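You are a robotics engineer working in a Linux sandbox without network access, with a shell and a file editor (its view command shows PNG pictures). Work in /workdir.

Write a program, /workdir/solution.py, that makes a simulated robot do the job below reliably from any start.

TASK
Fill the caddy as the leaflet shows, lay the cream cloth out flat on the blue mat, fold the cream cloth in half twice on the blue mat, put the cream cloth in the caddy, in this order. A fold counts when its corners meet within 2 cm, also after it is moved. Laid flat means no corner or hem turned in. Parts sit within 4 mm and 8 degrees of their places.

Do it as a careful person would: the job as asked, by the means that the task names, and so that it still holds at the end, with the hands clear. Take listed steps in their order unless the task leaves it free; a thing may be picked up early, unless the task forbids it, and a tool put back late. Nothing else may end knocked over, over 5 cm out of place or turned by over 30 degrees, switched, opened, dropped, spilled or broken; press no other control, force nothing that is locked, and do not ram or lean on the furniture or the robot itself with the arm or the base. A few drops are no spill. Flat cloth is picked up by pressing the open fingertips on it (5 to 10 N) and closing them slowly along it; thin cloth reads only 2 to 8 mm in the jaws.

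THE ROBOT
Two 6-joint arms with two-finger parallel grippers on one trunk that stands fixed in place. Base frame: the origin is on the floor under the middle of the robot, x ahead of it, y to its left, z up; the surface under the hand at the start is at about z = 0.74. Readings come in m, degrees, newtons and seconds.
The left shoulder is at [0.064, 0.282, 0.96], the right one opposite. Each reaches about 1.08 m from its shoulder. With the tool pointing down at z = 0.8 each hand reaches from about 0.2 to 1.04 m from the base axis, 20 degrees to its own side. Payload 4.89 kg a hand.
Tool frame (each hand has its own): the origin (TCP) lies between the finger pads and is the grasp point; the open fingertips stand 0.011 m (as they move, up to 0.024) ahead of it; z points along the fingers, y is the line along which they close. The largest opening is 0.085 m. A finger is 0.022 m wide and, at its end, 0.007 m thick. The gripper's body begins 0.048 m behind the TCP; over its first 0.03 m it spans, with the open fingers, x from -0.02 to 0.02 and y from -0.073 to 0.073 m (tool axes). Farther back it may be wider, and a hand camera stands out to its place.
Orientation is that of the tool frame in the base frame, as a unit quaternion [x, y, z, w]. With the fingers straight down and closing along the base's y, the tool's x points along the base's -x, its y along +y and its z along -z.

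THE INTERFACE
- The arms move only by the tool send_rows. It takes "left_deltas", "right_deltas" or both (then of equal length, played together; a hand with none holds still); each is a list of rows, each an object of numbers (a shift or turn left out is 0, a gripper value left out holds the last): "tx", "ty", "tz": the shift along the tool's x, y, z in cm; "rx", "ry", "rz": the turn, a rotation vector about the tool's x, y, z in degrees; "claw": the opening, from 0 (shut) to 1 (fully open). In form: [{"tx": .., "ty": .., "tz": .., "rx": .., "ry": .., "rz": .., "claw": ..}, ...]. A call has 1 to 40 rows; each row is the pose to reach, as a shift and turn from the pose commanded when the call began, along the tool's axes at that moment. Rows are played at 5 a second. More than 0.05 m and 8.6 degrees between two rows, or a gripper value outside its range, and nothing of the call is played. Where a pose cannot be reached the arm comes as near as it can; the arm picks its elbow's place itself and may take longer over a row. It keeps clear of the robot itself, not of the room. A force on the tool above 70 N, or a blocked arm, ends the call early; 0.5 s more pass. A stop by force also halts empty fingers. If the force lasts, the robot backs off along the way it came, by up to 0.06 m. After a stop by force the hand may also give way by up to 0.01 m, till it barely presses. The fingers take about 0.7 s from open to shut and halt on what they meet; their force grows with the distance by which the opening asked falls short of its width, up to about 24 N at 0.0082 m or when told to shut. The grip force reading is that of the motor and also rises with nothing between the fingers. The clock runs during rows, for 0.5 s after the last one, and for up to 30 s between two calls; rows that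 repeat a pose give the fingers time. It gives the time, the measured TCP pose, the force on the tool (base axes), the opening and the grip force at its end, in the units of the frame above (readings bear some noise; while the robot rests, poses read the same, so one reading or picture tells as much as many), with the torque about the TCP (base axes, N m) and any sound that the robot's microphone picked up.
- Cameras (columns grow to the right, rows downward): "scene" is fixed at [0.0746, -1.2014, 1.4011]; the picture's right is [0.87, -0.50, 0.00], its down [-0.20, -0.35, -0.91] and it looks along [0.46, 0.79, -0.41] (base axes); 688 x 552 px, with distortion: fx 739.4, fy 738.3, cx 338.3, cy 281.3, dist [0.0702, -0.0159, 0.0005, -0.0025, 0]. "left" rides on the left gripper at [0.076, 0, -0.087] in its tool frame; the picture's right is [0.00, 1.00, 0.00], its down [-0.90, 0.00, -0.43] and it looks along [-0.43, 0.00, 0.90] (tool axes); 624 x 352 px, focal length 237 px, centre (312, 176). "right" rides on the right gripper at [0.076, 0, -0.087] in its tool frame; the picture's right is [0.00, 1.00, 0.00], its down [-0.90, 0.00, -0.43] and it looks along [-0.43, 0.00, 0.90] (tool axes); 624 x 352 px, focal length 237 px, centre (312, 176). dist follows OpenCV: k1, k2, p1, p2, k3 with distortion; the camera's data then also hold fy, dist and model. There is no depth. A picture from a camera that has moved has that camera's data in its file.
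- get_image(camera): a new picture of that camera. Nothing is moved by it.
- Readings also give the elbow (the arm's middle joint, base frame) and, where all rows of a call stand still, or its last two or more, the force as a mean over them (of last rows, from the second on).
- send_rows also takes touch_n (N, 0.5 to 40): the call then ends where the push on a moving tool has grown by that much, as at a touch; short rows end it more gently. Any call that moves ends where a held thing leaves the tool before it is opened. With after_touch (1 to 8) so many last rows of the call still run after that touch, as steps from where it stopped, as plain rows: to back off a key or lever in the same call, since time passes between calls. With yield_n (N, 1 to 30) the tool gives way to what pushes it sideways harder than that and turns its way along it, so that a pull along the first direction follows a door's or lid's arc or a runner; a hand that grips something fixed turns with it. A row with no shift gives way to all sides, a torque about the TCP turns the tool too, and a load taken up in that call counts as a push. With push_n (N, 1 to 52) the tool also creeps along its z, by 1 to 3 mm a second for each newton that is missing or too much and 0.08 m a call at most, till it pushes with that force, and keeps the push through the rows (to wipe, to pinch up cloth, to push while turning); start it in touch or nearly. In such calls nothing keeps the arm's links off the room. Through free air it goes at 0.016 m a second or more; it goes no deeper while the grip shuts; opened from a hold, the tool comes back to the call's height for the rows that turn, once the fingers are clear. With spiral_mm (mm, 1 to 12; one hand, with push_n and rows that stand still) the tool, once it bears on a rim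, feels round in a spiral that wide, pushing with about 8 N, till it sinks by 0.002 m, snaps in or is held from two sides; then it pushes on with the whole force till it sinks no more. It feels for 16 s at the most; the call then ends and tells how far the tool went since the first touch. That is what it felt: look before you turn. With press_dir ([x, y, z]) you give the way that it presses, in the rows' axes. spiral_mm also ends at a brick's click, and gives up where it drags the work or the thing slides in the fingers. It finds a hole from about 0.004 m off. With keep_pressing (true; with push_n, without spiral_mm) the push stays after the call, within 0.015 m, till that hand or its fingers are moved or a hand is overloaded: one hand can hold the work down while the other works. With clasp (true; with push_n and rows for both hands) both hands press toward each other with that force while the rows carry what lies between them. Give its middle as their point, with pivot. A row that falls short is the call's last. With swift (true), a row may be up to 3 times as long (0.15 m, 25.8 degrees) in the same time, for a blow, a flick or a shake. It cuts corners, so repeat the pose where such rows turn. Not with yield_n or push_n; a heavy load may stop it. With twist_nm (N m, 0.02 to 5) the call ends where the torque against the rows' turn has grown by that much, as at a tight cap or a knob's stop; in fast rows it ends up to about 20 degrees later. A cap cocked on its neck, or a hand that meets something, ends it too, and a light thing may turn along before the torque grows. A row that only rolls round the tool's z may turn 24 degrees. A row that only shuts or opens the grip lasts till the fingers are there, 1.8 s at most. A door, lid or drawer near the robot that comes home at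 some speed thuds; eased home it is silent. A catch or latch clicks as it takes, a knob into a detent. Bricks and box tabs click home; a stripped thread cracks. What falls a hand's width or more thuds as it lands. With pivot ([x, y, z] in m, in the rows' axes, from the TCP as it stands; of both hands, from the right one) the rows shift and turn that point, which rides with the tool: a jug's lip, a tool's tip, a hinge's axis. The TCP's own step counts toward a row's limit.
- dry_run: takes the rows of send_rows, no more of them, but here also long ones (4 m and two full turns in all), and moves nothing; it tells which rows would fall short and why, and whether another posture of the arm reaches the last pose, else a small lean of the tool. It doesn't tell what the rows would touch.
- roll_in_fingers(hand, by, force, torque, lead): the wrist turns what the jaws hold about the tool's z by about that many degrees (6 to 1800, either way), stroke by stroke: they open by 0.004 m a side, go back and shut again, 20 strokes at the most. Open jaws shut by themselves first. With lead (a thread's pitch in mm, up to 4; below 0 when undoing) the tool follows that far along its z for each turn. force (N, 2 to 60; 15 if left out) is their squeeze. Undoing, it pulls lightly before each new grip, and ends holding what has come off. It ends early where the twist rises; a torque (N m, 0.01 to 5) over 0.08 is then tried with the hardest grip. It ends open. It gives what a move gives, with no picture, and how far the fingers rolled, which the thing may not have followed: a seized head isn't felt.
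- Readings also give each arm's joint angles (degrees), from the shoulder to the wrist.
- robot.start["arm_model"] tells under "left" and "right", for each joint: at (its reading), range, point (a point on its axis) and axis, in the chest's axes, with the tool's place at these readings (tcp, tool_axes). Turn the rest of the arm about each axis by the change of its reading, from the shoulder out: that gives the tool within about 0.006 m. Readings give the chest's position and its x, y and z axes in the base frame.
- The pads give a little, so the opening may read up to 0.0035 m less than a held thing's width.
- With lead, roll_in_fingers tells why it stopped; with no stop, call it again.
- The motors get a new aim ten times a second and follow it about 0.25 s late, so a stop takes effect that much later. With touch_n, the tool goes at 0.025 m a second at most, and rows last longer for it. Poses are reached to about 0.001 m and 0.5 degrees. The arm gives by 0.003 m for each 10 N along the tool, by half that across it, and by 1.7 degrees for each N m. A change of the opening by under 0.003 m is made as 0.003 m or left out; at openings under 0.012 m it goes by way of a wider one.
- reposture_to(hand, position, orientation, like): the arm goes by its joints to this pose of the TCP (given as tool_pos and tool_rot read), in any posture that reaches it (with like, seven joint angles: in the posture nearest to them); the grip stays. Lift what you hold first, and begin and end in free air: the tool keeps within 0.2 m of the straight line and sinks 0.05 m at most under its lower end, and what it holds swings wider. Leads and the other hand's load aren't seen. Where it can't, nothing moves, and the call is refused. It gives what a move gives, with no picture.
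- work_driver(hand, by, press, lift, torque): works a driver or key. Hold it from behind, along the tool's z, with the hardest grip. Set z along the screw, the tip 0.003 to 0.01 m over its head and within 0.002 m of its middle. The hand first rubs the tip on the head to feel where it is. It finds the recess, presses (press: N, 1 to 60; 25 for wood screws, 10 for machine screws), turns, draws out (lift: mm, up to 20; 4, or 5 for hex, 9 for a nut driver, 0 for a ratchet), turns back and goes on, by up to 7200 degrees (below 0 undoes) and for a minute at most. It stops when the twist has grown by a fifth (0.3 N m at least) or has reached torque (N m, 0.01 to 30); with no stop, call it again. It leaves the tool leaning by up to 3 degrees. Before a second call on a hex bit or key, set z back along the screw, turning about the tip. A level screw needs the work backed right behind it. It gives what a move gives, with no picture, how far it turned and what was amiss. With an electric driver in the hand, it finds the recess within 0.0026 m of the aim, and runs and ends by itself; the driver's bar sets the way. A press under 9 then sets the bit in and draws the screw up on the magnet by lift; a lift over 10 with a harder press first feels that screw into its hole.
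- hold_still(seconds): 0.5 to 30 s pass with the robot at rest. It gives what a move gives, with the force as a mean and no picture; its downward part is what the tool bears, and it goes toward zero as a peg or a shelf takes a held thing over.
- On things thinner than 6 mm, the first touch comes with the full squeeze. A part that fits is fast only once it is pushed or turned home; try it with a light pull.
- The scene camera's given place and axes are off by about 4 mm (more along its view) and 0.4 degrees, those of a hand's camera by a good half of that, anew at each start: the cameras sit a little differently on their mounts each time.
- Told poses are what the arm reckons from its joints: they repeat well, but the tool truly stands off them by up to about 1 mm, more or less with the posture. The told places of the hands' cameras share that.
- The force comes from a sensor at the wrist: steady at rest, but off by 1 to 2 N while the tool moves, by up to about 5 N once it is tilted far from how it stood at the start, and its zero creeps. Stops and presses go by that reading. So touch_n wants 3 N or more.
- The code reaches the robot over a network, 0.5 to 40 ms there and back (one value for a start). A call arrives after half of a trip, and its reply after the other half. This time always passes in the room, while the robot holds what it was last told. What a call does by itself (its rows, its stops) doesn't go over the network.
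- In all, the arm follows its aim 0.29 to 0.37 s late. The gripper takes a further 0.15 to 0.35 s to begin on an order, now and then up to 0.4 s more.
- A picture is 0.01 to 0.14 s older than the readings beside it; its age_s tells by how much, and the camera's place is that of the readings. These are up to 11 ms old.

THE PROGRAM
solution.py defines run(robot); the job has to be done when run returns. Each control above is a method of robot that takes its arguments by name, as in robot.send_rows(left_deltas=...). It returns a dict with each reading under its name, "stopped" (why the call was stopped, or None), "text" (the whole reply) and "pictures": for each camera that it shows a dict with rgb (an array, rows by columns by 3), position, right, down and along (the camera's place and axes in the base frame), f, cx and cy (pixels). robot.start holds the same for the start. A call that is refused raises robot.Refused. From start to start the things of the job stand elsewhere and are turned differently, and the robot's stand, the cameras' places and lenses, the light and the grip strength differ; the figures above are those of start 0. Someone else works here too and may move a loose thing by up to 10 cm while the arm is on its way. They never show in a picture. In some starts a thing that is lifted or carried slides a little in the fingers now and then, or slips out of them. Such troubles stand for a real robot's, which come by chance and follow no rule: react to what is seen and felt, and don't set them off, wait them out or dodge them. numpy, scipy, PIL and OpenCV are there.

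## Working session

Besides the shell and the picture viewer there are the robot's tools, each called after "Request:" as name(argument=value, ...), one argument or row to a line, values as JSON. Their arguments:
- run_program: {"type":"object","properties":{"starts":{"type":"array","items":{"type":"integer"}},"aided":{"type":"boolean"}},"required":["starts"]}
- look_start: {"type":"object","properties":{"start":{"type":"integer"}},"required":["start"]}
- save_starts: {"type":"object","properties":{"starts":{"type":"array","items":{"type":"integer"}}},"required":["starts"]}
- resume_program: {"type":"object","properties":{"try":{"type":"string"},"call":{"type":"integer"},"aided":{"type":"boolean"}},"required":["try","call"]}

Start 0 reads:
time: 0.0
left_tool_pos: [0.6011, 0.3037, 1.0223]
left_tool_rot: [0.0, 1.0, 0.0, 0.0]
left_contact_force: [0.0, 0.0, 0.0]
left_torque: [0.0, 0.0, 0.0]
left_gripper_width: 0.0853
left_finger_force: 0.0
left_joint angles: [-1.9, 8.4, 0.0, 98.8, 107.2, 90.0, -1.9]
left_elbow: [0.123, 0.4151, 1.38]
right_tool_pos: [0.5288, -0.1865, 1.0062]
right_tool_rot: [0.0, 1.0, 0.0, 0.0]
right_contact_force: [0.0, 0.0, 0.0]
right_torque: [0.0, 0.0, 0.0]
right_gripper_width: 0.0853
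right_finger_force: 0.1
right_joint angles: [11.7, 5.2, 0.0, 104.9, 110.1, 90.0, 11.6]
right_elbow: [0.096, -0.405, 1.3831]
chest position: [0.0001, 0.0, 0.9601]
chest axes: [[1.0, 0.0, 0.0], [0.0, 1.0, 0.0], [0.0, 0.0, 1.0]]
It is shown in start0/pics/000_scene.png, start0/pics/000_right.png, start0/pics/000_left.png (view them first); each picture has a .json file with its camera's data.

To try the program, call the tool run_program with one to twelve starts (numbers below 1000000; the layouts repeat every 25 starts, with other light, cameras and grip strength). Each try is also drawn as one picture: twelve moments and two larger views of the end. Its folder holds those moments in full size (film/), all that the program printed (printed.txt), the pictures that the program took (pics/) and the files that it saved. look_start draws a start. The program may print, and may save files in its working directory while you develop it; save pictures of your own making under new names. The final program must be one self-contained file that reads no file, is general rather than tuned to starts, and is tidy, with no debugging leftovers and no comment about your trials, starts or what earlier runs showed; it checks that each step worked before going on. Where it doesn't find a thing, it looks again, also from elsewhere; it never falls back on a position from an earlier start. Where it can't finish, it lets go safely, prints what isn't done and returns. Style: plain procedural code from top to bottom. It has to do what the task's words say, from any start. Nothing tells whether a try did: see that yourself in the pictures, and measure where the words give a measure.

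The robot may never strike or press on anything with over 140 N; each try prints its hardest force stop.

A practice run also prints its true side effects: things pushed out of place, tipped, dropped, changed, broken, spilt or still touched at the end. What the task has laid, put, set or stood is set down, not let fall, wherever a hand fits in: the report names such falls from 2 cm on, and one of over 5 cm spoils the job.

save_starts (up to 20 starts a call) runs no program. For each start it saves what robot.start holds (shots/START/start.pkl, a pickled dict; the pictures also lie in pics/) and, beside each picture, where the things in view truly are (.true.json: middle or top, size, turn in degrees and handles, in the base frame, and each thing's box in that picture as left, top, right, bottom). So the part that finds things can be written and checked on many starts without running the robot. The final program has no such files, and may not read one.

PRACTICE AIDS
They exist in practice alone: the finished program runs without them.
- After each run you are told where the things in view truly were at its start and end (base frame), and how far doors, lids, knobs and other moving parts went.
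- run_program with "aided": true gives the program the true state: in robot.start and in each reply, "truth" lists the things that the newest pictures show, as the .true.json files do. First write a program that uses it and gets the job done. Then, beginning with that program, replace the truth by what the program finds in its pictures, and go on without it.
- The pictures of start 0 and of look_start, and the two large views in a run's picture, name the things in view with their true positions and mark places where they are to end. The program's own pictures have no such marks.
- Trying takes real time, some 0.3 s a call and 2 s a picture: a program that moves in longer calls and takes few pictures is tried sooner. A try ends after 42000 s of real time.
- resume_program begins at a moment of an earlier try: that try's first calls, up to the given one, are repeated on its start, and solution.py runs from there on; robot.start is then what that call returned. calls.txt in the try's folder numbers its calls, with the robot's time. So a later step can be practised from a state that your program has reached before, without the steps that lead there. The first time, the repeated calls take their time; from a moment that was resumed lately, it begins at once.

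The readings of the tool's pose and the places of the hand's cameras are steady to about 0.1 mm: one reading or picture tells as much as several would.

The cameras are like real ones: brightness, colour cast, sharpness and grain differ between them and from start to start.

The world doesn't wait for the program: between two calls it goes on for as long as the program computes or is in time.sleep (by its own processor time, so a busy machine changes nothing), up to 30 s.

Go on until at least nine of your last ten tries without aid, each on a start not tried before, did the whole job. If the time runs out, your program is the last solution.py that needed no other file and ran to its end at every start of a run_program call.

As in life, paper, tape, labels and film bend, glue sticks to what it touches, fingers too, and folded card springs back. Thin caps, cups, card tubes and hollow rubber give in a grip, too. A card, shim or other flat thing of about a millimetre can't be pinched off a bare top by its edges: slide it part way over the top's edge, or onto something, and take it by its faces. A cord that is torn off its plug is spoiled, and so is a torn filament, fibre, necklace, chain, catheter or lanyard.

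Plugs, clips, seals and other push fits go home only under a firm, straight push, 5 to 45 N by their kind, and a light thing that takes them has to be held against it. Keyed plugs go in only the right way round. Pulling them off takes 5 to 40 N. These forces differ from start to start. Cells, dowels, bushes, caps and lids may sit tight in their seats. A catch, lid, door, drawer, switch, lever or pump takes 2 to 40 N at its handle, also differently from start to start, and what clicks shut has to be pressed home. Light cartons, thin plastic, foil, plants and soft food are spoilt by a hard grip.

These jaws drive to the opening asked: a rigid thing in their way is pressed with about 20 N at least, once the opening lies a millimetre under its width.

```bash
cd /workdir; ls -laR . | head -50; cat start0/pics/*.json; nproc; free -g; python3 -c "import cv2, scipy, numpy, sys; print(cv2.__version__, scipy.__version__, numpy.__version__, sys.version)"
```

```text
.:
total 16
drwxr-xr-x  4 agent agent 4096 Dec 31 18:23 .
drwxr-xr-x 22 root  root  4096 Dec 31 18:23 ..
drwxr-xr-x  2 agent agent 4096 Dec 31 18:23 pics
drwxr-xr-x  3 agent agent 4096 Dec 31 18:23 start0

./pics:
total 8
drwxr-xr-x 2 agent agent 4096 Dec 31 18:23 .
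drwxr-xr-x 4 agent agent 4096 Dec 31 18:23 ..

./start0:
total 12
drwxr-xr-x 3 agent agent 4096 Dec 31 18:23 .
drwxr-xr-x 4 agent agent 4096 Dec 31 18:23 ..
drwxr-xr-x 2 agent agent 4096 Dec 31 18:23 pics

./start0/pics:
total 1092
drwxr-xr-x 2 agent agent   4096 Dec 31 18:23 .
drwxr-xr-x 3 agent agent   4096 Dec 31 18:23 ..
-rw-r--r-- 1 agent agent    193 Jan  1  1970 000_left.json
-rw-r--r-- 1 agent agent 249950 Jan  1  1970 000_left.png
-rw-r--r-- 1 agent agent    195 Jan  1  1970 000_right.json
-rw-r--r-- 1 agent agent 314362 Jan  1  1970 000_right.png
-rw-r--r-- 1 agent agent    277 Jan  1  1970 000_scene.json
-rw-r--r-- 1 agent agent 524959 Jan  1  1970 000_scene.png
{"position": [0.5254, 0.3038, 1.1089], "right": [0.0006, 1.0, -0.0019], "down": [0.902, 0.0003, 0.4316], "along": [0.4316, -0.002, -0.902], "f": 236.9, "cx": 312.0, "cy": 176.0, "age_s": 0.042}{"position": [0.4529, -0.1866, 1.0932], "right": [0.0007, 1.0, -0.0013], "down": [0.9026, -0.0, 0.4305], "along": [0.4305, -0.0016, -0.9026], "f": 236.9, "cx": 312.0, "cy": 176.0, "age_s": 0.025}{"position": [0.0746, -1.2014, 1.4011], "right": [0.8665, -0.4992, 0.0], "down": [-0.2045, -0.355, -0.9122], "along": [0.4554, 0.7904, -0.4097], "f": 739.4, "cx": 338.3, "cy": 281.3, "fy": 738.3, "dist": [0.0702, -0.0159, 0.0005, -0.0025, 0], "model": "radial", "age_s": 0.044}2
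               total        used        free      shared  buff/cache   available
Mem:               3           0           3           0           0           3
Swap:              0           0           0
4.12.0 1.16.1 2.3.5 3.13.15 (main, Aug  5 2026, 12:25:43) [GCC 15.3.0]
```

View /workdir/start0/pics/000_scene.png

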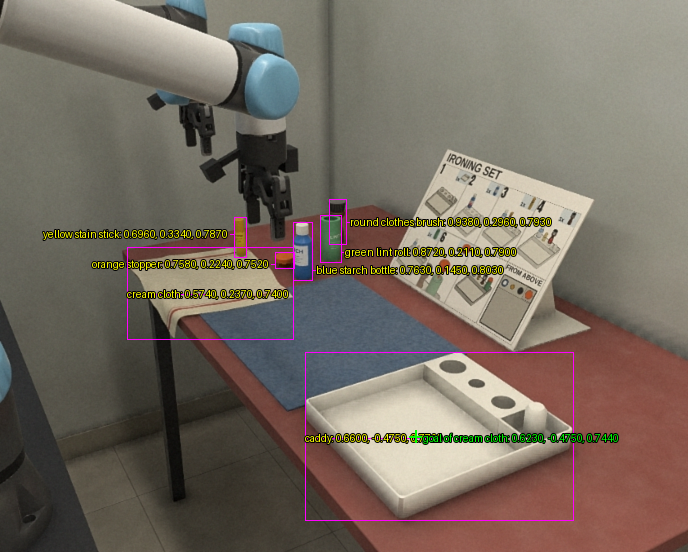

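View /workdir/start0/pics/000_right.png

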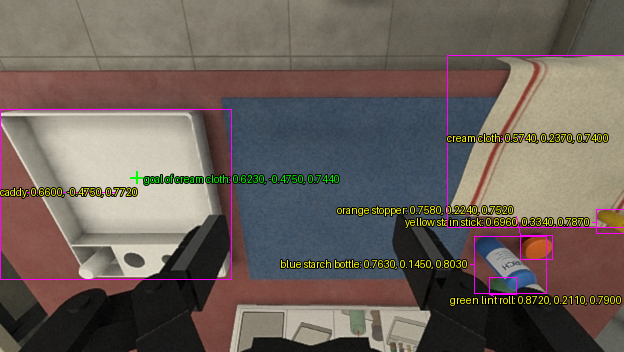

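View /workdir/start0/pics/000_left.png

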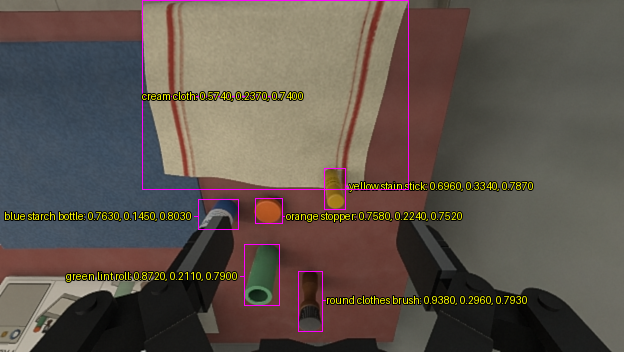

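Request:
save_starts(
  starts=[0,1,2,3,4,5,6,7,8,9,10,11,12,13,14,15,16,17,18,19],
)

```text
shots/0: start.pkl, pics/000_scene.true.json, pics/000_right.true.json, pics/000_left.true.json
shots/1: start.pkl, pics/000_scene.true.json, pics/000_right.true.json, pics/000_left.true.json
shots/2: start.pkl, pics/000_scene.true.json, pics/000_right.true.json, pics/000_left.true.json
shots/3: start.pkl, pics/000_scene.true.json, pics/000_right.true.json, pics/000_left.true.json
shots/4: start.pkl, pics/000_scene.true.json, pics/000_right.true.json, pics/000_left.true.json
shots/5: start.pkl, pics/000_scene.true.json, pics/000_right.true.json, pics/000_left.true.json
shots/6: start.pkl, pics/000_scene.true.json, pics/000_right.true.json, pics/000_left.true.json
shots/7: start.pkl, pics/000_scene.true.json, pics/000_right.true.json, pics/000_left.true.json
shots/8: start.pkl, pics/000_scene.true.json, pics/000_right.true.json, pics/000_left.true.json
shots/9: start.pkl, pics/000_scene.true.json, pics/000_right.true.json, pics/000_left.true.json
shots/10: start.pkl, pics/000_scene.true.json, pics/000_right.true.json, pics/000_left.true.json
shots/11: start.pkl, pics/000_scene.true.json, pics/000_right.true.json, pics/000_left.true.json
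shots/12: start.pkl, pics/000_scene.true.json, pics/000_right.true.json, pics/000_left.true.json
shots/13: start.pkl, pics/000_scene.true.json, pics/000_right.true.json, pics/000_left.true.json
shots/14: start.pkl, pics/000_scene.true.json, pics/000_right.true.json, pics/000_left.true.json
shots/15: start.pkl, pics/000_scene.true.json, pics/000_right.true.json, pics/000_left.true.json
shots/16: start.pkl, pics/000_scene.true.json, pics/000_right.true.json, pics/000_left.true.json
shots/17: start.pkl, pics/000_scene.true.json, pics/000_right.true.json, pics/000_left.true.json
shots/18: start.pkl, pics/000_scene.true.json, pics/000_right.true.json, pics/000_left.true.json
shots/19: start.pkl, pics/000_scene.true.json, pics/000_right.true.json, pics/000_left.true.json
```

```bash
cd /workdir; ls -R shots | head -40; cat shots/0/pics/*.true.json
```

```text
shots:
0
1
10
11
12
13
14
15
16
17
18
19
2
3
4
5
6
7
8
9

shots/0:
pics
start.pkl

shots/0/pics:
000_left.json
000_left.png
000_left.true.json
000_right.json
000_right.png
000_right.true.json
000_scene.json
000_scene.png
000_scene.true.json

shots/1:
pics
start.pkl
{"time_s": 0.0, "things": [{"name": "blue starch bottle", "centre": [0.763, 0.145, 0.803], "size": [0.042, 0.042, 0.126], "yaw": -95.0, "tilt": 0, "foot_top_z": [0.74, 0.866], "box": [198, 199, 238, 229]}, {"name": "yellow stain stick", "centre": [0.696, 0.334, 0.787], "size": [0.024, 0.024, 0.092], "yaw": -57.0, "tilt": 1, "foot_top_z": [0.74, 0.833], "box": [324, 168, 345, 209]}, {"name": "round clothes brush", "centre": [0.938, 0.296, 0.793], "size": [0.04, 0.04, 0.106], "yaw": -40.0, "tilt": 0, "foot_top_z": [0.74, 0.846], "box": [298, 271, 322, 331]}, {"name": "green lint roll", "centre": [0.872, 0.211, 0.79], "size": [0.046, 0.044, 0.1], "yaw": 38.0, "tilt":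 0, "foot_top_z": [0.74, 0.84], "box": [244, 244, 279, 305]}, {"name": "orange stopper", "centre": [0.758, 0.224, 0.752], "size": [0.047, 0.047, 0.025], "yaw": -1.0, "tilt": 0, "foot_top_z": [0.74, 0.765], "box": [255, 198, 282, 223]}, {"name": "cream cloth", "centre": [0.574, 0.237, 0.74], "corners": [[0.446, 0.09, 0.697], [0.691, 0.053, 0.745], [0.725, 0.392, 0.741], [0.449, 0.427, 0.741]], "top_z": 0.745, "own_corners": [[0.449, 0.427, 0.741], [0.446, 0.09, 0.697], [0.691, 0.053, 0.745], [0.725, 0.392, 0.741]], "lies_open": 0.99, "box": [142, 0, 408, 189]}, {"name": "blue mat", "top": [0.675, -0.105, 0.744], "size": [0.42, 0.36], "yaw": -90.0}, {"name": "caddy", "top": [0.623, -0.475, 0.744], "size": [0.248, 0.214], "yaw": -90.0}, {"name": "caddy", "centre": [0.66, -0.475, 0.772], "size": [0.26, 0.3, 0.064], "yaw": -90.0, "tilt": 0, "foot_top_z": [0.74, 0.804]}]}{"time_s": 0.0, "things": [{"name": "blue starch bottle", "centre": [0.763, 0.145, 0.803], "size": [0.042, 0.042, 0.126], "yaw": -95.0, "tilt": 0, "foot_top_z": [0.74, 0.866], "box": [474, 236, 546, 293]}, {"name": "yellow stain stick", "centre": [0.696, 0.334, 0.787], "size": [0.024, 0.024, 0.092], "yaw": -57.0, "tilt": 1, "foot_top_z": [0.74, 0.833], "box": [596, 209, 624, 233]}, {"name": "round clothes brush", "centre": [0.938, 0.296, 0.793], "size": [0.04, 0.04, 0.106], "yaw": -40.0, "tilt": 0, "foot_top_z": [0.74, 0.846]}, {"name": "green lint roll", "centre": [0.872, 0.211, 0.79], "size": [0.046, 0.044, 0.1], "yaw": 38.0, "tilt": 0, "foot_top_z": [0.74, 0.84], "box": [489, 277, 516, 294]}, {"name": "orange stopper", "centre": [0.758, 0.224, 0.752], "size": [0.047, 0.047, 0.025], "yaw": -1.0, "tilt": 0, "foot_top_z": [0.74, 0.765], "box": [520, 235, 552, 259]}, {"name": "cream cloth", "centre": [0.574, 0.237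, 0.74], "corners": [[0.446, 0.09, 0.697], [0.691, 0.053, 0.745], [0.725, 0.392, 0.741], [0.449, 0.427, 0.741]], "top_z": 0.745, "own_corners": [[0.449, 0.427, 0.741], [0.446, 0.09, 0.697], [0.691, 0.053, 0.745], [0.725, 0.392, 0.741]], "lies_open": 0.99, "box": [447, 55, 624, 227]}, {"name": "blue mat", "top": [0.675, -0.105, 0.744], "size": [0.42, 0.36], "yaw": -90.0}, {"name": "caddy", "top": [0.623, -0.475, 0.744], "size": [0.248, 0.214], "yaw": -90.0}, {"name": "caddy", "centre": [0.66, -0.475, 0.772], "size": [0.26, 0.3, 0.064], "yaw": -90.0, "tilt": 0, "foot_top_z": [0.74, 0.804], "box": [0, 109, 231, 279]}]}{"time_s": 0.0, "things": [{"name": "blue starch bottle", "centre": [0.763, 0.145, 0.803], "size": [0.042, 0.042, 0.126], "yaw": -95.0, "tilt": 0, "foot_top_z": [0.74, 0.866], "box": [293, 222, 312, 280]}, {"name": "yellow stain stick", "centre": [0.696, 0.334, 0.787], "size": [0.024, 0.024, 0.092], "yaw": -57.0, "tilt": 1, "foot_top_z": [0.74, 0.833], "box": [234, 217, 246, 257]}, {"name": "round clothes brush", "centre": [0.938, 0.296, 0.793], "size": [0.04, 0.04, 0.106], "yaw": -40.0, "tilt": 0, "foot_top_z": [0.74, 0.846], "box": [329, 199, 346, 244]}, {"name": "green lint roll", "centre": [0.872, 0.211, 0.79], "size": [0.046, 0.044, 0.1], "yaw": 38.0, "tilt": 0, "foot_top_z": [0.74, 0.84], "box": [320, 215, 341, 262]}, {"name": "orange stopper", "centre": [0.758, 0.224, 0.752], "size": [0.047, 0.047, 0.025], "yaw": -1.0, "tilt": 0, "foot_top_z": [0.74, 0.765], "box": [275, 252, 294, 268]}, {"name": "cream cloth", "centre": [0.574, 0.237, 0.74], "corners": [[0.446, 0.09, 0.697], [0.691, 0.053, 0.745], [0.725, 0.392, 0.741], [0.449, 0.427, 0.741]], "top_z": 0.745, "own_corners": [[0.449, 0.427, 0.741], [0.446, 0.09, 0.697], [0.691, 0.053, 0.745], [0.725, 0.392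, 0.741]], "lies_open": 0.99, "box": [127, 247, 293, 339]}, {"name": "blue mat", "top": [0.675, -0.105, 0.744], "size": [0.42, 0.36], "yaw": -90.0}, {"name": "caddy", "top": [0.623, -0.475, 0.744], "size": [0.248, 0.214], "yaw": -90.0}, {"name": "caddy", "centre": [0.66, -0.475, 0.772], "size": [0.26, 0.3, 0.064], "yaw": -90.0, "tilt": 0, "foot_top_z": [0.74, 0.804], "box": [305, 352, 573, 520]}]}
```

Request:
save_starts(
  starts=[20,21,22,23,24,25,26,27,28,29,30,31,32,33,34,35,36,37,38,39],
)

```text
shots/20: start.pkl, pics/000_scene.true.json, pics/000_right.true.json, pics/000_left.true.json
shots/21: start.pkl, pics/000_scene.true.json, pics/000_right.true.json, pics/000_left.true.json
shots/22: start.pkl, pics/000_scene.true.json, pics/000_right.true.json, pics/000_left.true.json
shots/23: start.pkl, pics/000_scene.true.json, pics/000_right.true.json, pics/000_left.true.json
shots/24: start.pkl, pics/000_scene.true.json, pics/000_right.true.json, pics/000_left.true.json
shots/25: start.pkl, pics/000_scene.true.json, pics/000_right.true.json, pics/000_left.true.json
shots/26: start.pkl, pics/000_scene.true.json, pics/000_right.true.json, pics/000_left.true.json
shots/27: start.pkl, pics/000_scene.true.json, pics/000_right.true.json, pics/000_left.true.json
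shots/28: start.pkl, pics/000_scene.true.json, pics/000_right.true.json, pics/000_left.true.json
shots/29: start.pkl, pics/000_scene.true.json, pics/000_right.true.json, pics/000_left.true.json
shots/30: start.pkl, pics/000_scene.true.json, pics/000_right.true.json, pics/000_left.true.json
shots/31: start.pkl, pics/000_scene.true.json, pics/000_right.true.json, pics/000_left.true.json
shots/32: start.pkl, pics/000_scene.true.json, pics/000_right.true.json, pics/000_left.true.json
shots/33: start.pkl, pics/000_scene.true.json, pics/000_right.true.json, pics/000_left.true.json
shots/34: start.pkl, pics/000_scene.true.json, pics/000_right.true.json, pics/000_left.true.json
shots/35: start.pkl, pics/000_scene.true.json, pics/000_right.true.json, pics/000_left.true.json
shots/36: start.pkl, pics/000_scene.true.json, pics/000_right.true.json, pics/000_left.true.json
shots/37: start.pkl, pics/000_scene.true.json, pics/000_right.true.json, pics/000_left.true.json
shots/38: start.pkl, pics/000_scene.true.json, pics/000_right.true.json, pics/000_left.true.json
shots/39: start.pkl, pics/000_scene.true.json, pics/000_right.true.json, pics/000_left.true.json
```

```bash
cd /workdir; mkdir -p dev view; cat > dev/sheet.py <<'E'
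import cv2, numpy as np, sys
def sheet(files, cols, out, scale=1.0):
    ims=[cv2.imread(f) for f in files]
    ims=[cv2.resize(i,None,fx=scale,fy=scale,interpolation=cv2.INTER_AREA if scale<1 else cv2.INTER_CUBIC) for i in ims]
    h=max(i.shape[0] for i in ims); w=max(i.shape[1] for i in ims)
    rows=(len(ims)+cols-1)//cols
    S=np.zeros((rows*h,cols*w,3),np.uint8)
    for k,i in enumerate(ims):
        cv2.putText(i,'/'.join(files[k].split('/')[-3:]).replace('pics/',''),(3,14),0,0.45,(0,255,255),1)
        S[k//cols*h:k//cols*h+i.shape[0],k%cols*w:k%cols*w+i.shape[1]]=i
    cv2.imwrite(out,S)
if __name__=='__main__':
    sheet(sys.argv[4:],int(sys.argv[2]),sys.argv[1],float(sys.argv[3]))
E
python3 dev/sheet.py view/a.png 3 0.9 $(for i in 1 2 3 4 5 6 7 8 9; do echo shots/$i/pics/000_scene.png; done)
python3 - <<'E'
import json,pickle
for s in range(20):
    d=pickle.load(open(f'shots/{s}/start.pkl','rb'))
    if s==0: print(d.keys()); print(d['arm_model']); print(d['text'])
    T={}
    for c in ['scene','left','right']:
        for t in json.load(open(f'shots/{s}/pics/000_{c}.true.json'))['things']:
            T[t['name']+('_top' if 'top' in t else '')]=t
    print('==',s,d['left_tool_pos'],d['right_tool_pos'],d['pictures']['scene']['position'])
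    for k,t in T.items():
        print('   ',k,t.get('centre',t.get('top')),t.get('size'),t.get('yaw'),t.get('own_corners',''),t.get('lies_open',''))
E
```

```text
dict_keys(['stopped', 'text', 'time', 'left_tool_pos', 'left_tool_rot', 'left_contact_force', 'left_torque', 'left_gripper_width', 'left_finger_force', 'left_joint angles', 'left_elbow', 'right_tool_pos', 'right_tool_rot', 'right_contact_force', 'right_torque', 'right_gripper_width', 'right_finger_force', 'right_joint angles', 'right_elbow', 'chest position', 'chest axes', 'pictures', 'arm_model'])
{'left': {'at': [-1.88, 8.45, 0.0, 98.78, 107.25, 89.99, -1.86], 'range': [[-170.0, 170.0], [-95.0, 112.0], [0.0, 0.0], [2.0, 164.0], [-66.0, 273.0], [-170.0, 170.0], [-175.0, 175.0]], 'point': [[0.06, 0.42, 0.0], [0.0645, 0.2821, 0.0], [0.0645, 0.2821, 0.0], [0.1226, 0.4151, 0.4204], [0.4968, 0.4273, 0.3043], [0.501, 0.3004, 0.3043], [0.601, 0.3037, 0.2043]], 'axis': [[0.0, 0.0, -1.0], [-0.0328, 0.9995, 0.0], [0.0, 0.0, 0.0], [-0.0328, 0.9995, 0.0], [0.0328, -0.9995, 0.0], [0.9995, 0.0328, 0.0003], [-0.0003, 0.0002, 1.0]], 'slides': [False, False, False, False, False, False, False], 'tcp': [0.601, 0.3036, 0.0623], 'tool_axes': [[-1.0, -0.0004, -0.0003], [-0.0004, 1.0, -0.0002], [0.0003, -0.0002, -1.0]]}, 'right': {'at': [11.67, 5.17, 0.0, 104.93, 110.06, 90.0, 11.64], 'range': [[-170.0, 170.0], [-95.0, 112.0], [0.0, 0.0], [2.0, 164.0], [-66.0, 273.0], [-170.0, 170.0], [-175.0, 175.0]], 'point': [[0.06, -0.42, 0.0], [0.0321, -0.2849, 0.0], [0.0321, -0.2849, 0.0], [0.0961, -0.4054, 0.4233], [0.4566, -0.3309, 0.2885], [0.4309, -0.2066, 0.2885], [0.5288, -0.1864, 0.1884]], 'axis': [[0.0, 0.0, 1.0], [-0.2023, 0.9793, 0.0], [0.0, 0.0, 0.0], [-0.2023, 0.9793, 0.0], [0.2023, -0.9793, 0.0], [-0.9793, -0.2023, 0.0007], [-0.0007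, -0.0001, -1.0]], 'slides': [False, False, False, False, False, False, False], 'tcp': [0.5287, -0.1864, 0.0464], 'tool_axes': [[-1.0, -0.0006, 0.0007], [-0.0006, 1.0, -0.0001], [-0.0007, -0.0001, -1.0]]}}
time: 0.0
left_tool_pos: [0.6011, 0.3037, 1.0223]
left_tool_rot: [0.0, 1.0, 0.0, 0.0]
left_contact_force: [0.0, 0.0, 0.0]
left_torque: [0.0, 0.0, 0.0]
left_gripper_width: 0.0853
left_finger_force: 0.0
left_joint angles: [-1.9, 8.4, 0.0, 98.8, 107.2, 90.0, -1.9]
left_elbow: [0.123, 0.4151, 1.38]
right_tool_pos: [0.5288, -0.1865, 1.0062]
right_tool_rot: [0.0, 1.0, 0.0, 0.0]
right_contact_force: [0.0, 0.0, 0.0]
right_torque: [0.0, 0.0, 0.0]
right_gripper_width: 0.0853
right_finger_force: 0.1
right_joint angles: [11.7, 5.2, 0.0, 104.9, 110.1, 90.0, 11.6]
right_elbow: [0.096, -0.405, 1.3831]
chest position: [0.0001, 0.0, 0.9601]
chest axes: [[1.0, 0.0, 0.0], [0.0, 1.0, 0.0], [0.0, 0.0, 1.0]]
== 0 [0.6011, 0.3037, 1.0223] [0.5288, -0.1865, 1.0062] [ 0.0746 -1.2014  1.4011]
    blue starch bottle [0.763, 0.145, 0.803] [0.042, 0.042, 0.126] -95.0  
    yellow stain stick [0.696, 0.334, 0.787] [0.024, 0.024, 0.092] -57.0  
    round clothes brush [0.938, 0.296, 0.793] [0.04, 0.04, 0.106] -40.0  
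    green lint roll [0.872, 0.211, 0.79] [0.046, 0.044, 0.1] 38.0  
    orange stopper [0.758, 0.224, 0.752] [0.047, 0.047, 0.025] -1.0  
    cream cloth [0.574, 0.237, 0.74] None None [[0.449, 0.427, 0.741], [0.446, 0.09, 0.697], [0.691, 0.053, 0.745], [0.725, 0.392, 0.741]] 0.99
    blue mat_top [0.675, -0.105, 0.744] [0.42, 0.36] -90.0  
    caddy_top [0.623, -0.475, 0.744] [0.248, 0.214] -90.0  
    caddy [0.66, -0.475, 0.772] [0.26, 0.3, 0.064] -90.0  
== 1 [0.5391, 0.3815, 1.0532] [0.5359, -0.1645, 1.0311] [-0.0108 -0.6857  1.101 ]
    blue starch bottle [0.764, 0.367, 0.803] [0.042, 0.042, 0.126] 92.0  
    yellow stain stick [0.902, 0.242, 0.786] [0.024, 0.024, 0.092] 147.0  
    round clothes brush [0.96, 0.225, 0.793] [0.04, 0.04, 0.106] -110.0  
    green lint roll [0.907, 0.462, 0.79] [0.046, 0.044, 0.1] 139.0  
    orange stopper [0.849, 0.361, 0.752] [0.047, 0.047, 0.025] -87.0  
    cream cloth [0.571, 0.369, 0.739] None None [[0.441, 0.545, 0.711], [0.441, 0.204, 0.714], [0.708, 0.199, 0.746], [0.704, 0.54, 0.741]] 0.99
    blue mat_top [0.675, -0.005, 0.744] [0.42, 0.36] -90.0  
    caddy_top [0.623, -0.375, 0.744] [0.248, 0.214] -90.0  
    caddy [0.66, -0.375, 0.772] [0.26, 0.3, 0.064] -90.0  
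== 2 [0.5438, 0.3052, 1.0665] [0.6177, -0.1052, 1.0059] [ 0.1107 -0.7846  1.0939]
    blue starch bottle [0.777, 0.313, 0.803] [0.042, 0.042, 0.126] -34.0  
    yellow stain stick [0.881, 0.375, 0.786] [0.024, 0.024, 0.092] 103.0  
    round clothes brush [0.865, 0.235, 0.793] [0.04, 0.04, 0.106] -140.0  
    green lint roll [1.036, 0.256, 0.79] [0.046, 0.044, 0.1] 7.0  
    orange stopper [0.704, 0.453, 0.752] [0.047, 0.047, 0.025] 163.0  
    cream cloth [0.638, 0.274, 0.752] None None [[0.55, 0.393, 0.743], [0.557, 0.166, 0.741], [0.689, 0.156, 0.741], [0.715, 0.388, 0.741]] 0.41
    blue mat_top [0.725, -0.055, 0.744] [0.42, 0.36] -90.0  
    caddy_top [0.673, -0.425, 0.744] [0.248, 0.214] -90.0  
    caddy [0.71, -0.425, 0.772] [0.26, 0.3, 0.064] -90.0  
== 3 [0.5643, 0.2955, 1.0642] [0.5693, -0.205, 1.0848] [-0.3061 -1.4803  1.3011]
    blue starch bottle [0.954, 0.144, 0.803] [0.042, 0.042, 0.126] -94.0  
    yellow stain stick [0.859, 0.247, 0.786] [0.024, 0.024, 0.092] 133.0  
    round clothes brush [0.648, 0.442, 0.793] [0.04, 0.04, 0.106] -176.0  
    green lint roll [0.838, 0.319, 0.79] [0.046, 0.044, 0.1] -29.0  
    orange stopper [0.938, 0.276, 0.752] [0.047, 0.047, 0.025] 30.0  
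    cream cloth [0.638, 0.274, 0.752] None None [[0.55, 0.393, 0.743], [0.557, 0.166, 0.741], [0.689, 0.156, 0.741], [0.715, 0.388, 0.741]] 0.41
    blue mat_top [0.725, -0.055, 0.744] [0.42, 0.36] -90.0  
    caddy_top [0.673, -0.425, 0.744] [0.248, 0.214] -90.0  
    caddy [0.71, -0.425, 0.772] [0.26, 0.3, 0.064] -90.0  
== 4 [0.6364, 0.4322, 1.0934] [0.5424, -0.1404, 1.0669] [ 0.0589 -0.786   1.1813]
    blue starch bottle [0.716, 0.271, 0.803] [0.042, 0.042, 0.126] 68.0  
    yellow stain stick [0.926, 0.381, 0.786] [0.024, 0.024, 0.092] 6.0  
    round clothes brush [0.797, 0.227, 0.793] [0.04, 0.04, 0.106] 91.0  
    green lint roll [0.858, 0.297, 0.79] [0.046, 0.044, 0.1] -24.0  
    orange stopper [0.736, 0.377, 0.752] [0.047, 0.047, 0.025] -155.0  
    cream cloth [0.567, 0.287, 0.739] None None [[0.445, 0.455, 0.701], [0.443, 0.12, 0.715], [0.709, 0.124, 0.745], [0.696, 0.456, 0.741]] 0.94
    blue mat_top [0.675, -0.055, 0.744] [0.42, 0.36] -90.0  
    caddy_top [0.623, -0.425, 0.744] [0.248, 0.214] -90.0  
    caddy [0.66, -0.425, 0.772] [0.26, 0.3, 0.064] -90.0  
== 5 [0.5438, 0.3277, 1.0322] [0.6259, -0.1978, 1.0716] [-0.0111 -0.7585  1.2992]
    blue starch bottle [0.745, 0.168, 0.803] [0.042, 0.042, 0.126] 101.0  
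    yellow stain stick [0.758, 0.246, 0.786] [0.024, 0.024, 0.092] 139.0  
    round clothes brush [0.694, 0.237, 0.793] [0.04, 0.04, 0.106] -69.0  
    green lint roll [0.801, 0.325, 0.79] [0.046, 0.044, 0.1] 36.0  
    orange stopper [0.671, 0.323, 0.752] [0.047, 0.047, 0.025] -93.0  
    cream cloth [0.519, 0.226, 0.739] None None [[0.395, 0.396, 0.7], [0.393, 0.056, 0.717], [0.662, 0.062, 0.745], [0.645, 0.403, 0.741]] 0.96
    blue mat_top [0.625, -0.105, 0.744] [0.42, 0.36] -90.0  
    caddy_top [0.573, -0.475, 0.744] [0.248, 0.214] -90.0  
    caddy [0.61, -0.475, 0.772] [0.26, 0.3, 0.064] -90.0  
    leaflet [0.961, -0.025, 0.873] [0.42, 0.193, 0.265] -99.0  
== 6 [0.6894, 0.4038, 1.0534] [0.5809, -0.2094, 1.0038] [ 0.49   -0.9777  1.0966]
    blue starch bottle [1.03, 0.228, 0.803] [0.042, 0.042, 0.126] 91.0  
    yellow stain stick [0.815, 0.379, 0.786] [0.024, 0.024, 0.092] 153.0  
    round clothes brush [0.958, 0.242, 0.793] [0.04, 0.04, 0.106] 84.0  
    green lint roll [0.954, 0.357, 0.79] [0.046, 0.044, 0.1] 74.0  
    orange stopper [0.817, 0.234, 0.752] [0.047, 0.047, 0.025] -113.0  
    cream cloth [0.666, 0.322, 0.739] None None [[0.543, 0.481, 0.688], [0.544, 0.143, 0.73], [0.819, 0.182, 0.742], [0.781, 0.501, 0.741]] 0.93
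    blue mat_top [0.775, -0.055, 0.744] [0.42, 0.36] -90.0  
    caddy_top [0.723, -0.425, 0.744] [0.248, 0.214] -90.0  
    caddy [0.76, -0.425, 0.772] [0.26, 0.3, 0.064] -90.0  
== 7 [0.6738, 0.3932, 1.0386] [0.6615, -0.2536, 0.9861] [0.0815 0.7032 1.1597]
    blue starch bottle [0.774, 0.258, 0.803] [0.042, 0.042, 0.126] -73.0  
    yellow stain stick [0.764, 0.402, 0.786] [0.024, 0.024, 0.092] -116.0  
    round clothes brush [0.853, 0.402, 0.793] [0.04, 0.04, 0.106] 63.0  
    green lint roll [0.734, 0.169, 0.79] [0.046, 0.044, 0.1] -22.0  
    orange stopper [0.87, 0.218, 0.752] [0.047, 0.047, 0.025] -172.0  
    cream cloth [0.564, 0.284, 0.738] None None [[0.443, 0.468, 0.712], [0.446, 0.127, 0.695], [0.69, 0.106, 0.741], [0.705, 0.447, 0.741]] 0.95
    blue mat_top [0.675, -0.105, 0.744] [0.42, 0.36] -90.0  
    caddy_top [0.623, -0.475, 0.744] [0.248, 0.214] -90.0  
    caddy [0.66, -0.475, 0.772] [0.26, 0.3, 0.064] -90.0  
    leaflet [1.021, -0.072, 0.873] [0.42, 0.193, 0.265] -91.0  
== 8 [0.5552, 0.258, 1.0554] [0.6723, -0.3264, 1.014] [-0.0258  0.5891  1.2221]
    blue starch bottle [0.69, 0.08, 0.803] [0.042, 0.042, 0.126] 168.0  
    yellow stain stick [0.706, 0.294, 0.786] [0.024, 0.024, 0.092] 30.0  
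    round clothes brush [0.642, 0.35, 0.794] [0.04, 0.04, 0.106] -88.0  
    green lint roll [0.854, 0.265, 0.79] [0.046, 0.044, 0.1] 151.0  
    orange stopper [0.759, 0.211, 0.752] [0.047, 0.047, 0.025] -45.0  
    cream cloth [0.52, 0.176, 0.739] None None [[0.393, 0.337, 0.694], [0.394, -0.002, 0.732], [0.672, 0.019, 0.745], [0.637, 0.354, 0.74]] 0.98
    blue mat_top [0.625, -0.155, 0.744] [0.42, 0.36] -90.0  
    caddy_top [0.573, -0.525, 0.744] [0.248, 0.214] -90.0  
    caddy [0.61, -0.525, 0.772] [0.26, 0.3, 0.064] -90.0  
    leaflet [0.953, -0.189, 0.873] [0.42, 0.193, 0.265] -94.0  
== 9 [0.6965, 0.2511, 1.0198] [0.5535, -0.2177, 1.0299] [0.1719 0.5511 1.2708]
    blue starch bottle [0.924, 0.105, 0.803] [0.042, 0.042, 0.126] -161.0  
    yellow stain stick [0.784, 0.079, 0.786] [0.024, 0.024, 0.092] 73.0  
    round clothes brush [0.828, 0.219, 0.793] [0.04, 0.04, 0.106] -81.0  
    green lint roll [0.817, 0.144, 0.79] [0.046, 0.044, 0.1] 40.0  
    orange stopper [0.915, 0.241, 0.752] [0.047, 0.047, 0.025] -5.0  
    cream cloth [0.639, 0.214, 0.74] None None [[0.511, 0.404, 0.741], [0.489, 0.065, 0.719], [0.758, 0.03, 0.745], [0.791, 0.369, 0.741]] 1.0
    blue mat_top [0.725, -0.155, 0.744] [0.42, 0.36] -90.0  
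    caddy_top [0.673, -0.525, 0.744] [0.248, 0.214] -90.0  
== 10 [0.381, 0.6312, 1.0176] [0.6215, -0.2905, 1.0729] [-0.1127 -0.6964  1.3218]
    blue starch bottle [0.935, 0.313, 0.803] [0.042, 0.042, 0.126] -83.0  
    yellow stain stick [0.968, 0.056, 0.786] [0.024, 0.024, 0.092] -118.0  
    round clothes brush [0.963, 0.16, 0.793] [0.04, 0.04, 0.106] -173.0  
    green lint roll [0.853, 0.287, 0.79] [0.046, 0.044, 0.1] 57.0  
    orange stopper [0.831, 0.209, 0.752] [0.047, 0.047, 0.025] -70.0  
    cream cloth [0.591, 0.257, 0.741] None None [[0.437, 0.417, 0.719], [0.464, 0.079, 0.741], [0.745, 0.101, 0.746], [0.709, 0.44, 0.741]] 1.0
    blue mat_top [0.675, -0.105, 0.744] [0.42, 0.36] -90.0  
    caddy_top [0.623, -0.475, 0.744] [0.248, 0.214] -90.0  
    caddy [0.66, -0.475, 0.772] [0.26, 0.3, 0.064] -90.0  
== 11 [0.6085, 0.2227, 0.998] [0.5713, -0.228, 1.0366] [-0.0145 -0.8898  1.1129]
    blue starch bottle [0.768, 0.124, 0.803] [0.042, 0.042, 0.126] 41.0  
    yellow stain stick [0.832, 0.078, 0.786] [0.024, 0.024, 0.092] 136.0  
    round clothes brush [0.819, 0.288, 0.793] [0.04, 0.04, 0.106] -156.0  
    green lint roll [0.745, 0.288, 0.79] [0.046, 0.044, 0.1] -86.0  
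    orange stopper [0.68, 0.193, 0.752] [0.047, 0.047, 0.025] -84.0  
    cream cloth [0.526, 0.208, 0.74] None None [[0.397, 0.397, 0.737], [0.397, 0.06, 0.699], [0.646, 0.027, 0.745], [0.677, 0.364, 0.741]] 1.0
    blue mat_top [0.625, -0.155, 0.744] [0.42, 0.36] -90.0  
    caddy_top [0.573, -0.525, 0.744] [0.248, 0.214] -90.0  
    caddy [0.61, -0.525, 0.772] [0.26, 0.3, 0.064] -90.0  
== 12 [0.5202, 0.2944, 0.9893] [0.5558, -0.0705, 1.0759] [ 0.3642 -0.9442  1.2061]
    blue starch bottle [0.741, 0.278, 0.803] [0.042, 0.042, 0.126] -4.0  
    yellow stain stick [0.724, 0.197, 0.786] [0.024, 0.024, 0.092] -21.0  
    round clothes brush [0.916, 0.401, 0.793] [0.04, 0.04, 0.106] -78.0  
    green lint roll [0.827, 0.376, 0.79] [0.046, 0.044, 0.1] -71.0  
    cream cloth [0.569, 0.336, 0.741] None None [[0.445, 0.515, 0.716], [0.442, 0.177, 0.707], [0.702, 0.164, 0.741], [0.695, 0.502, 0.741]] 0.94
    blue mat_top [0.675, -0.055, 0.744] [0.42, 0.36] -90.0  
    caddy_top [0.623, -0.425, 0.744] [0.248, 0.214] -90.0  
== 13 [0.5529, 0.2177, 1.0761] [0.7054, -0.3115, 1.0305] [ 0.288  -1.0041  1.1189]
    blue starch bottle [0.734, 0.417, 0.803] [0.042, 0.042, 0.126] 5.0  
    yellow stain stick [0.926, 0.233, 0.786] [0.024, 0.024, 0.092] 152.0  
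    round clothes brush [0.882, 0.06, 0.793] [0.04, 0.04, 0.106] -159.0  
    green lint roll [0.746, 0.166, 0.79] [0.046, 0.044, 0.1] 144.0  
    orange stopper [0.754, 0.285, 0.752] [0.047, 0.047, 0.025] 64.0  
    cream cloth [0.527, 0.241, 0.74] None None [[0.391, 0.423, 0.729], [0.39, 0.082, 0.713], [0.656, 0.064, 0.745], [0.668, 0.405, 0.741]] 1.0
    blue mat_top [0.625, -0.105, 0.744] [0.42, 0.36] -90.0  
    caddy_top [0.573, -0.475, 0.744] [0.248, 0.214] -90.0  
    caddy [0.61, -0.475, 0.772] [0.26, 0.3, 0.064] -90.0  
    leaflet [0.963, -0.24, 0.873] [0.42, 0.193, 0.265] -78.0  
== 14 [0.6483, 0.3797, 1.0326] [0.5513, -0.102, 1.0465] [ 0.1437 -0.7733  1.3044]
    blue starch bottle [0.95, 0.272, 0.803] [0.042, 0.042, 0.126] 148.0  
    yellow stain stick [0.709, 0.385, 0.786] [0.024, 0.024, 0.092] 141.0  
    round clothes brush [0.723, 0.308, 0.794] [0.04, 0.04, 0.106] -139.0  
    green lint roll [0.863, 0.305, 0.79] [0.046, 0.044, 0.1] 80.0  
    orange stopper [0.772, 0.221, 0.752] [0.047, 0.047, 0.025] 68.0  
    cream cloth [0.575, 0.284, 0.74] None None [[0.44, 0.448, 0.705], [0.443, 0.111, 0.733], [0.722, 0.126, 0.745], [0.696, 0.46, 0.741]] 0.99
    blue mat_top [0.675, -0.055, 0.744] [0.42, 0.36] -90.0  
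    caddy_top [0.623, -0.425, 0.744] [0.248, 0.214] -90.0  
== 15 [0.6675, 0.326, 1.0727] [0.5652, -0.1862, 1.0271] [ 0.0591 -0.88    1.1364]
    blue starch bottle [0.714, 0.342, 0.803] [0.042, 0.042, 0.126] -151.0  
    yellow stain stick [0.89, 0.136, 0.786] [0.024, 0.024, 0.092] -57.0  
    round clothes brush [0.693, 0.441, 0.793] [0.04, 0.04, 0.106] 14.0  
    green lint roll [0.846, 0.286, 0.79] [0.046, 0.044, 0.1] -158.0  
    orange stopper [0.78, 0.184, 0.752] [0.047, 0.047, 0.025] -115.0  
    cream cloth [0.564, 0.229, 0.739] None None [[0.443, 0.411, 0.71], [0.448, 0.07, 0.696], [0.693, 0.054, 0.745], [0.702, 0.389, 0.741]] 0.94
    blue mat_top [0.675, -0.105, 0.744] [0.42, 0.36] -90.0  
    caddy_top [0.623, -0.475, 0.744] [0.248, 0.214] -90.0  
    caddy [0.66, -0.475, 0.772] [0.26, 0.3, 0.064] -90.0  
== 16 [0.7213, 0.3031, 0.9918] [0.5736, -0.2103, 0.9978] [0.0989 0.6746 1.207 ]
    blue starch bottle [0.666, 0.182, 0.803] [0.042, 0.042, 0.126] -107.0  
    yellow stain stick [0.9, 0.141, 0.786] [0.024, 0.024, 0.092] -97.0  
    round clothes brush [0.694, 0.106, 0.793] [0.04, 0.04, 0.106] 63.0  
    green lint roll [0.816, 0.159, 0.79] [0.046, 0.044, 0.1] 112.0  
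    orange stopper [0.673, 0.359, 0.752] [0.047, 0.047, 0.025] -168.0  
    cream cloth [0.527, 0.213, 0.741] None None [[0.398, 0.401, 0.739], [0.39, 0.061, 0.714], [0.655, 0.049, 0.746], [0.656, 0.346, 0.771]] 0.95
    blue mat_top [0.625, -0.155, 0.744] [0.42, 0.36] -90.0  
    caddy_top [0.573, -0.525, 0.744] [0.248, 0.214] -90.0  
    caddy [0.61, -0.525, 0.772] [0.26, 0.3, 0.064] -90.0  
    leaflet [0.971, -0.317, 0.873] [0.42, 0.193, 0.265] -92.0  
== 17 [0.5974, 0.4168, 1.0236] [0.5502, -0.1087, 1.0784] [0.1182 0.7461 1.2488]
    blue starch bottle [0.802, 0.309, 0.803] [0.042, 0.042, 0.126] -172.0  
    yellow stain stick [0.894, 0.201, 0.786] [0.024, 0.024, 0.092] -50.0  
    round clothes brush [0.726, 0.41, 0.793] [0.04, 0.04, 0.106] 76.0  
    green lint roll [0.984, 0.277, 0.79] [0.046, 0.044, 0.1] -79.0  
    orange stopper [0.809, 0.492, 0.752] [0.047, 0.047, 0.025] 43.0  
    cream cloth [0.567, 0.41, 0.739] None None [[0.444, 0.597, 0.721], [0.445, 0.26, 0.693], [0.688, 0.229, 0.745], [0.715, 0.568, 0.741]] 0.96
    blue mat_top [0.675, 0.045, 0.744] [0.42, 0.36] -90.0  
    caddy_top [0.623, -0.325, 0.744] [0.248, 0.214] -90.0  
    caddy [0.66, -0.325, 0.772] [0.26, 0.3, 0.064] -90.0  
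== 18 [0.3667, 0.6401, 1.0232] [0.5456, -0.128, 1.0868] [-0.122  -0.7341  1.2291]
    blue starch bottle [0.941, 0.138, 0.803] [0.042, 0.042, 0.126] 56.0  
    yellow stain stick [0.891, 0.354, 0.786] [0.024, 0.024, 0.092] -137.0  
    round clothes brush [0.9, 0.267, 0.793] [0.04, 0.04, 0.106] 124.0  
    green lint roll [0.96, 0.354, 0.79] [0.046, 0.044, 0.1] 3.0  
    orange stopper [0.848, 0.174, 0.752] [0.047, 0.047, 0.025] -172.0  
    cream cloth [0.667, 0.247, 0.739] None None [[0.544, 0.43, 0.715], [0.547, 0.09, 0.698], [0.795, 0.07, 0.745], [0.809, 0.411, 0.741]] 0.96
    blue mat_top [0.775, -0.105, 0.744] [0.42, 0.36] -90.0  
    caddy_top [0.723, -0.475, 0.744] [0.248, 0.214] -90.0  
== 19 [0.5661, 0.4685, 1.024] [0.553, -0.0895, 0.9849] [ 0.0927 -0.7477  1.2103]
    blue starch bottle [0.736, 0.338, 0.803] [0.042, 0.042, 0.126] -90.0  
    yellow stain stick [0.876, 0.411, 0.786] [0.024, 0.024, 0.092] -161.0  
    round clothes brush [0.854, 0.477, 0.793] [0.04, 0.04, 0.106] -178.0  
    green lint roll [0.921, 0.26, 0.79] [0.046, 0.044, 0.1] 116.0  
    orange stopper [0.846, 0.32, 0.752] [0.047, 0.047, 0.025] -107.0  
    cream cloth [0.581, 0.38, 0.74] None None [[0.441, 0.552, 0.717], [0.444, 0.213, 0.737], [0.723, 0.219, 0.741], [0.71, 0.551, 0.741]] 1.0
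    blue mat_top [0.675, -0.005, 0.744] [0.42, 0.36] -90.0  
    caddy_top [0.623, -0.375, 0.744] [0.248, 0.214] -90.0  
    caddy [0.66, -0.375, 0.772] [0.26, 0.3, 0.064] -90.0  
```

View /workdir/view/a.png

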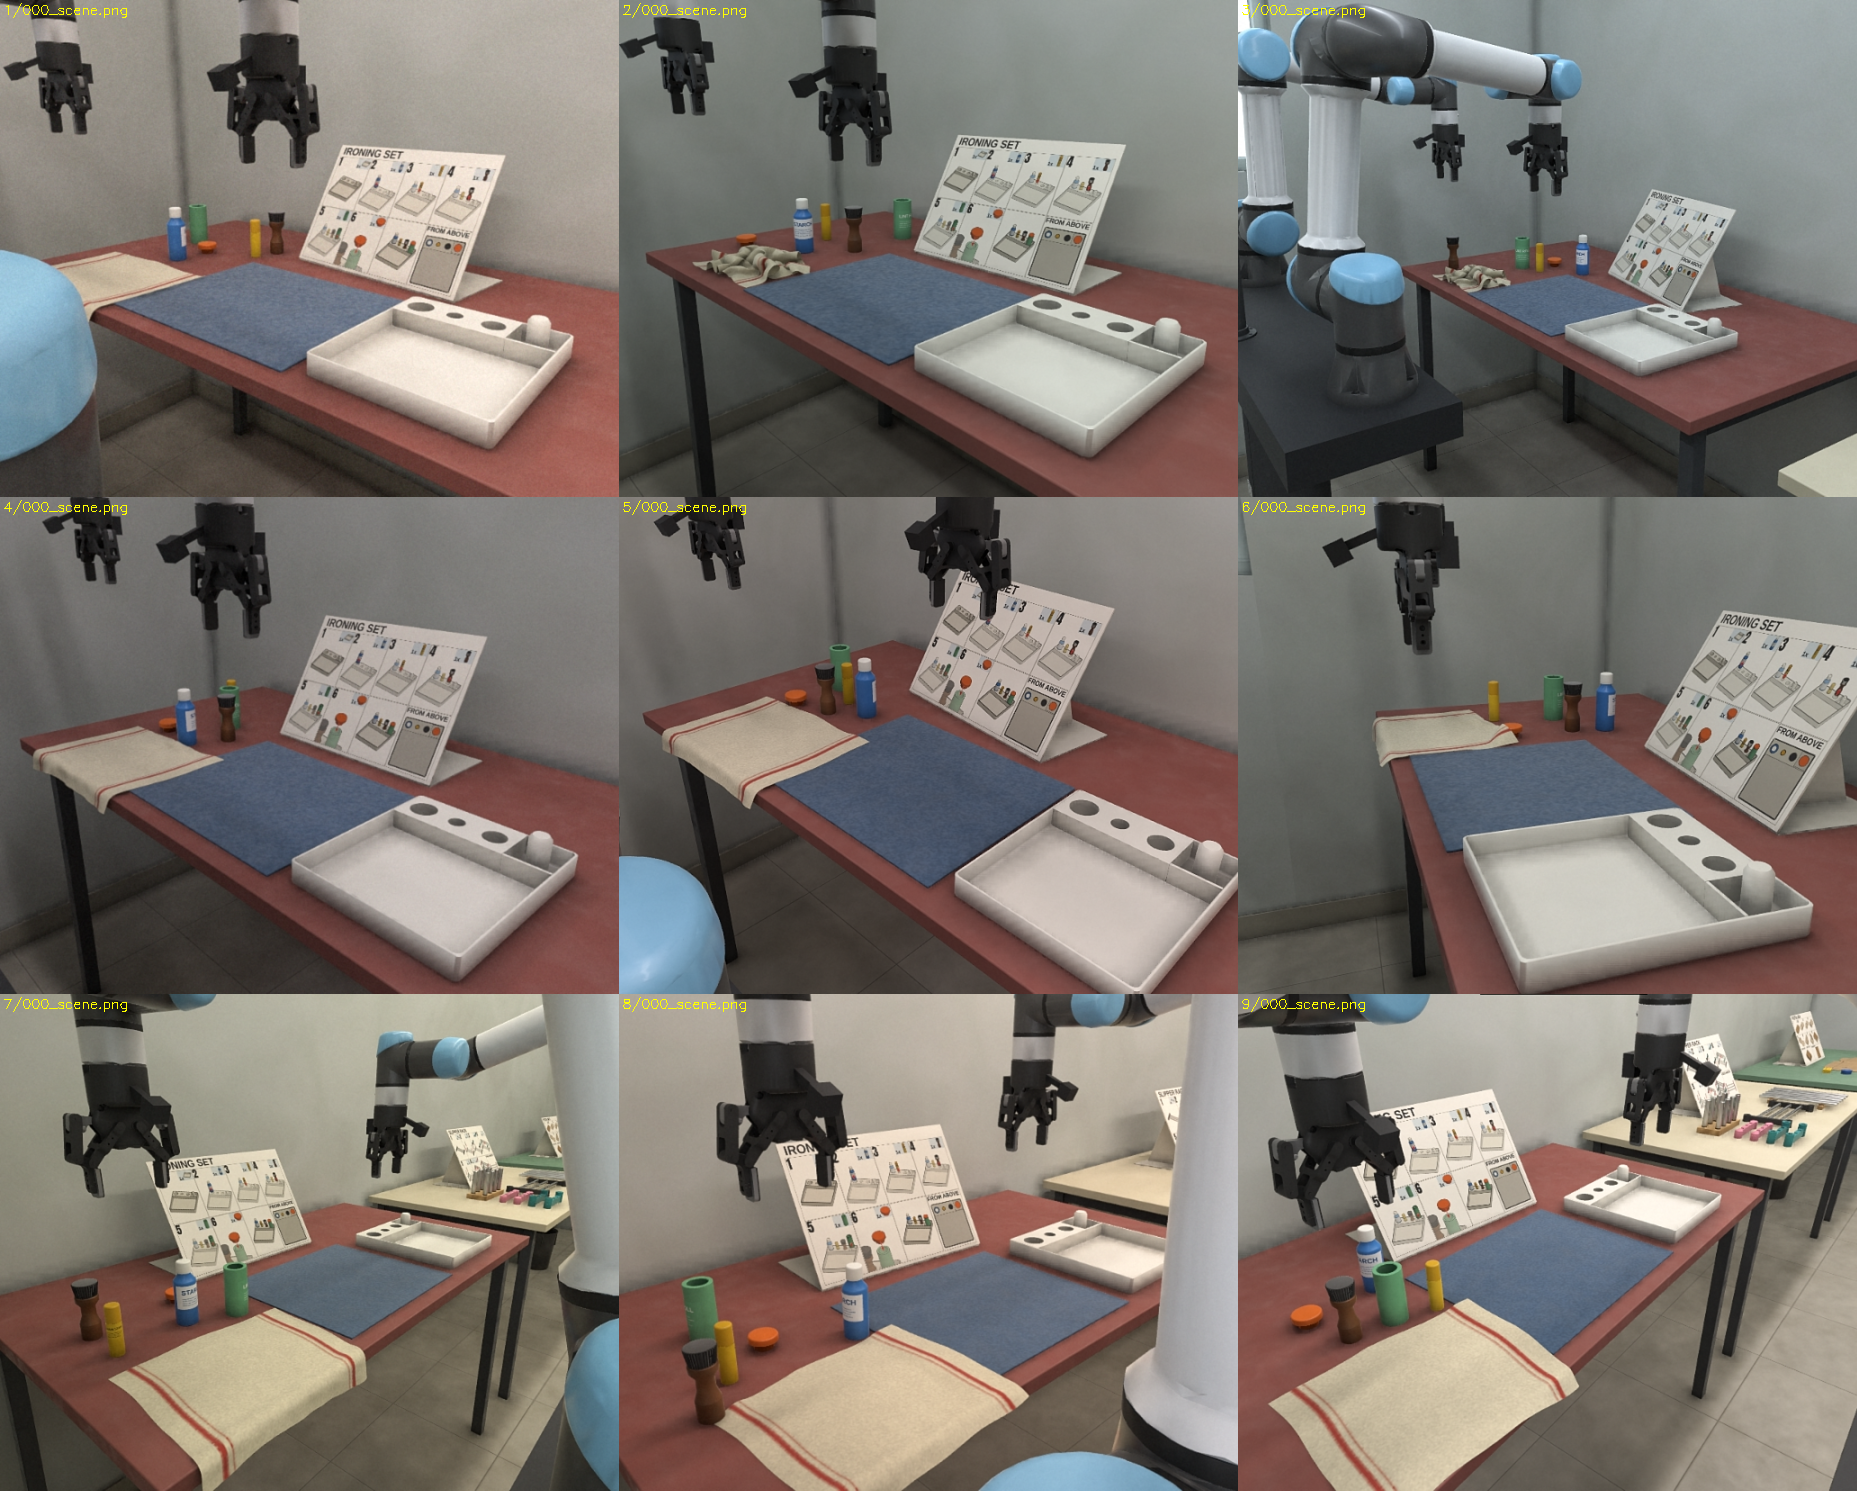

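```bash
cd /workdir; python3 dev/sheet.py view/b.png 3 1 $(for i in 1 2 3 4 5 6 7 8 9 10 11 12; do echo shots/$i/pics/000_left.png; done); python3 dev/sheet.py view/c.png 3 1 $(for i in 13 14 15 16 17 18 19 20 21 22 23 24; do echo shots/$i/pics/000_left.png; done)
```

```text
(no output)
```

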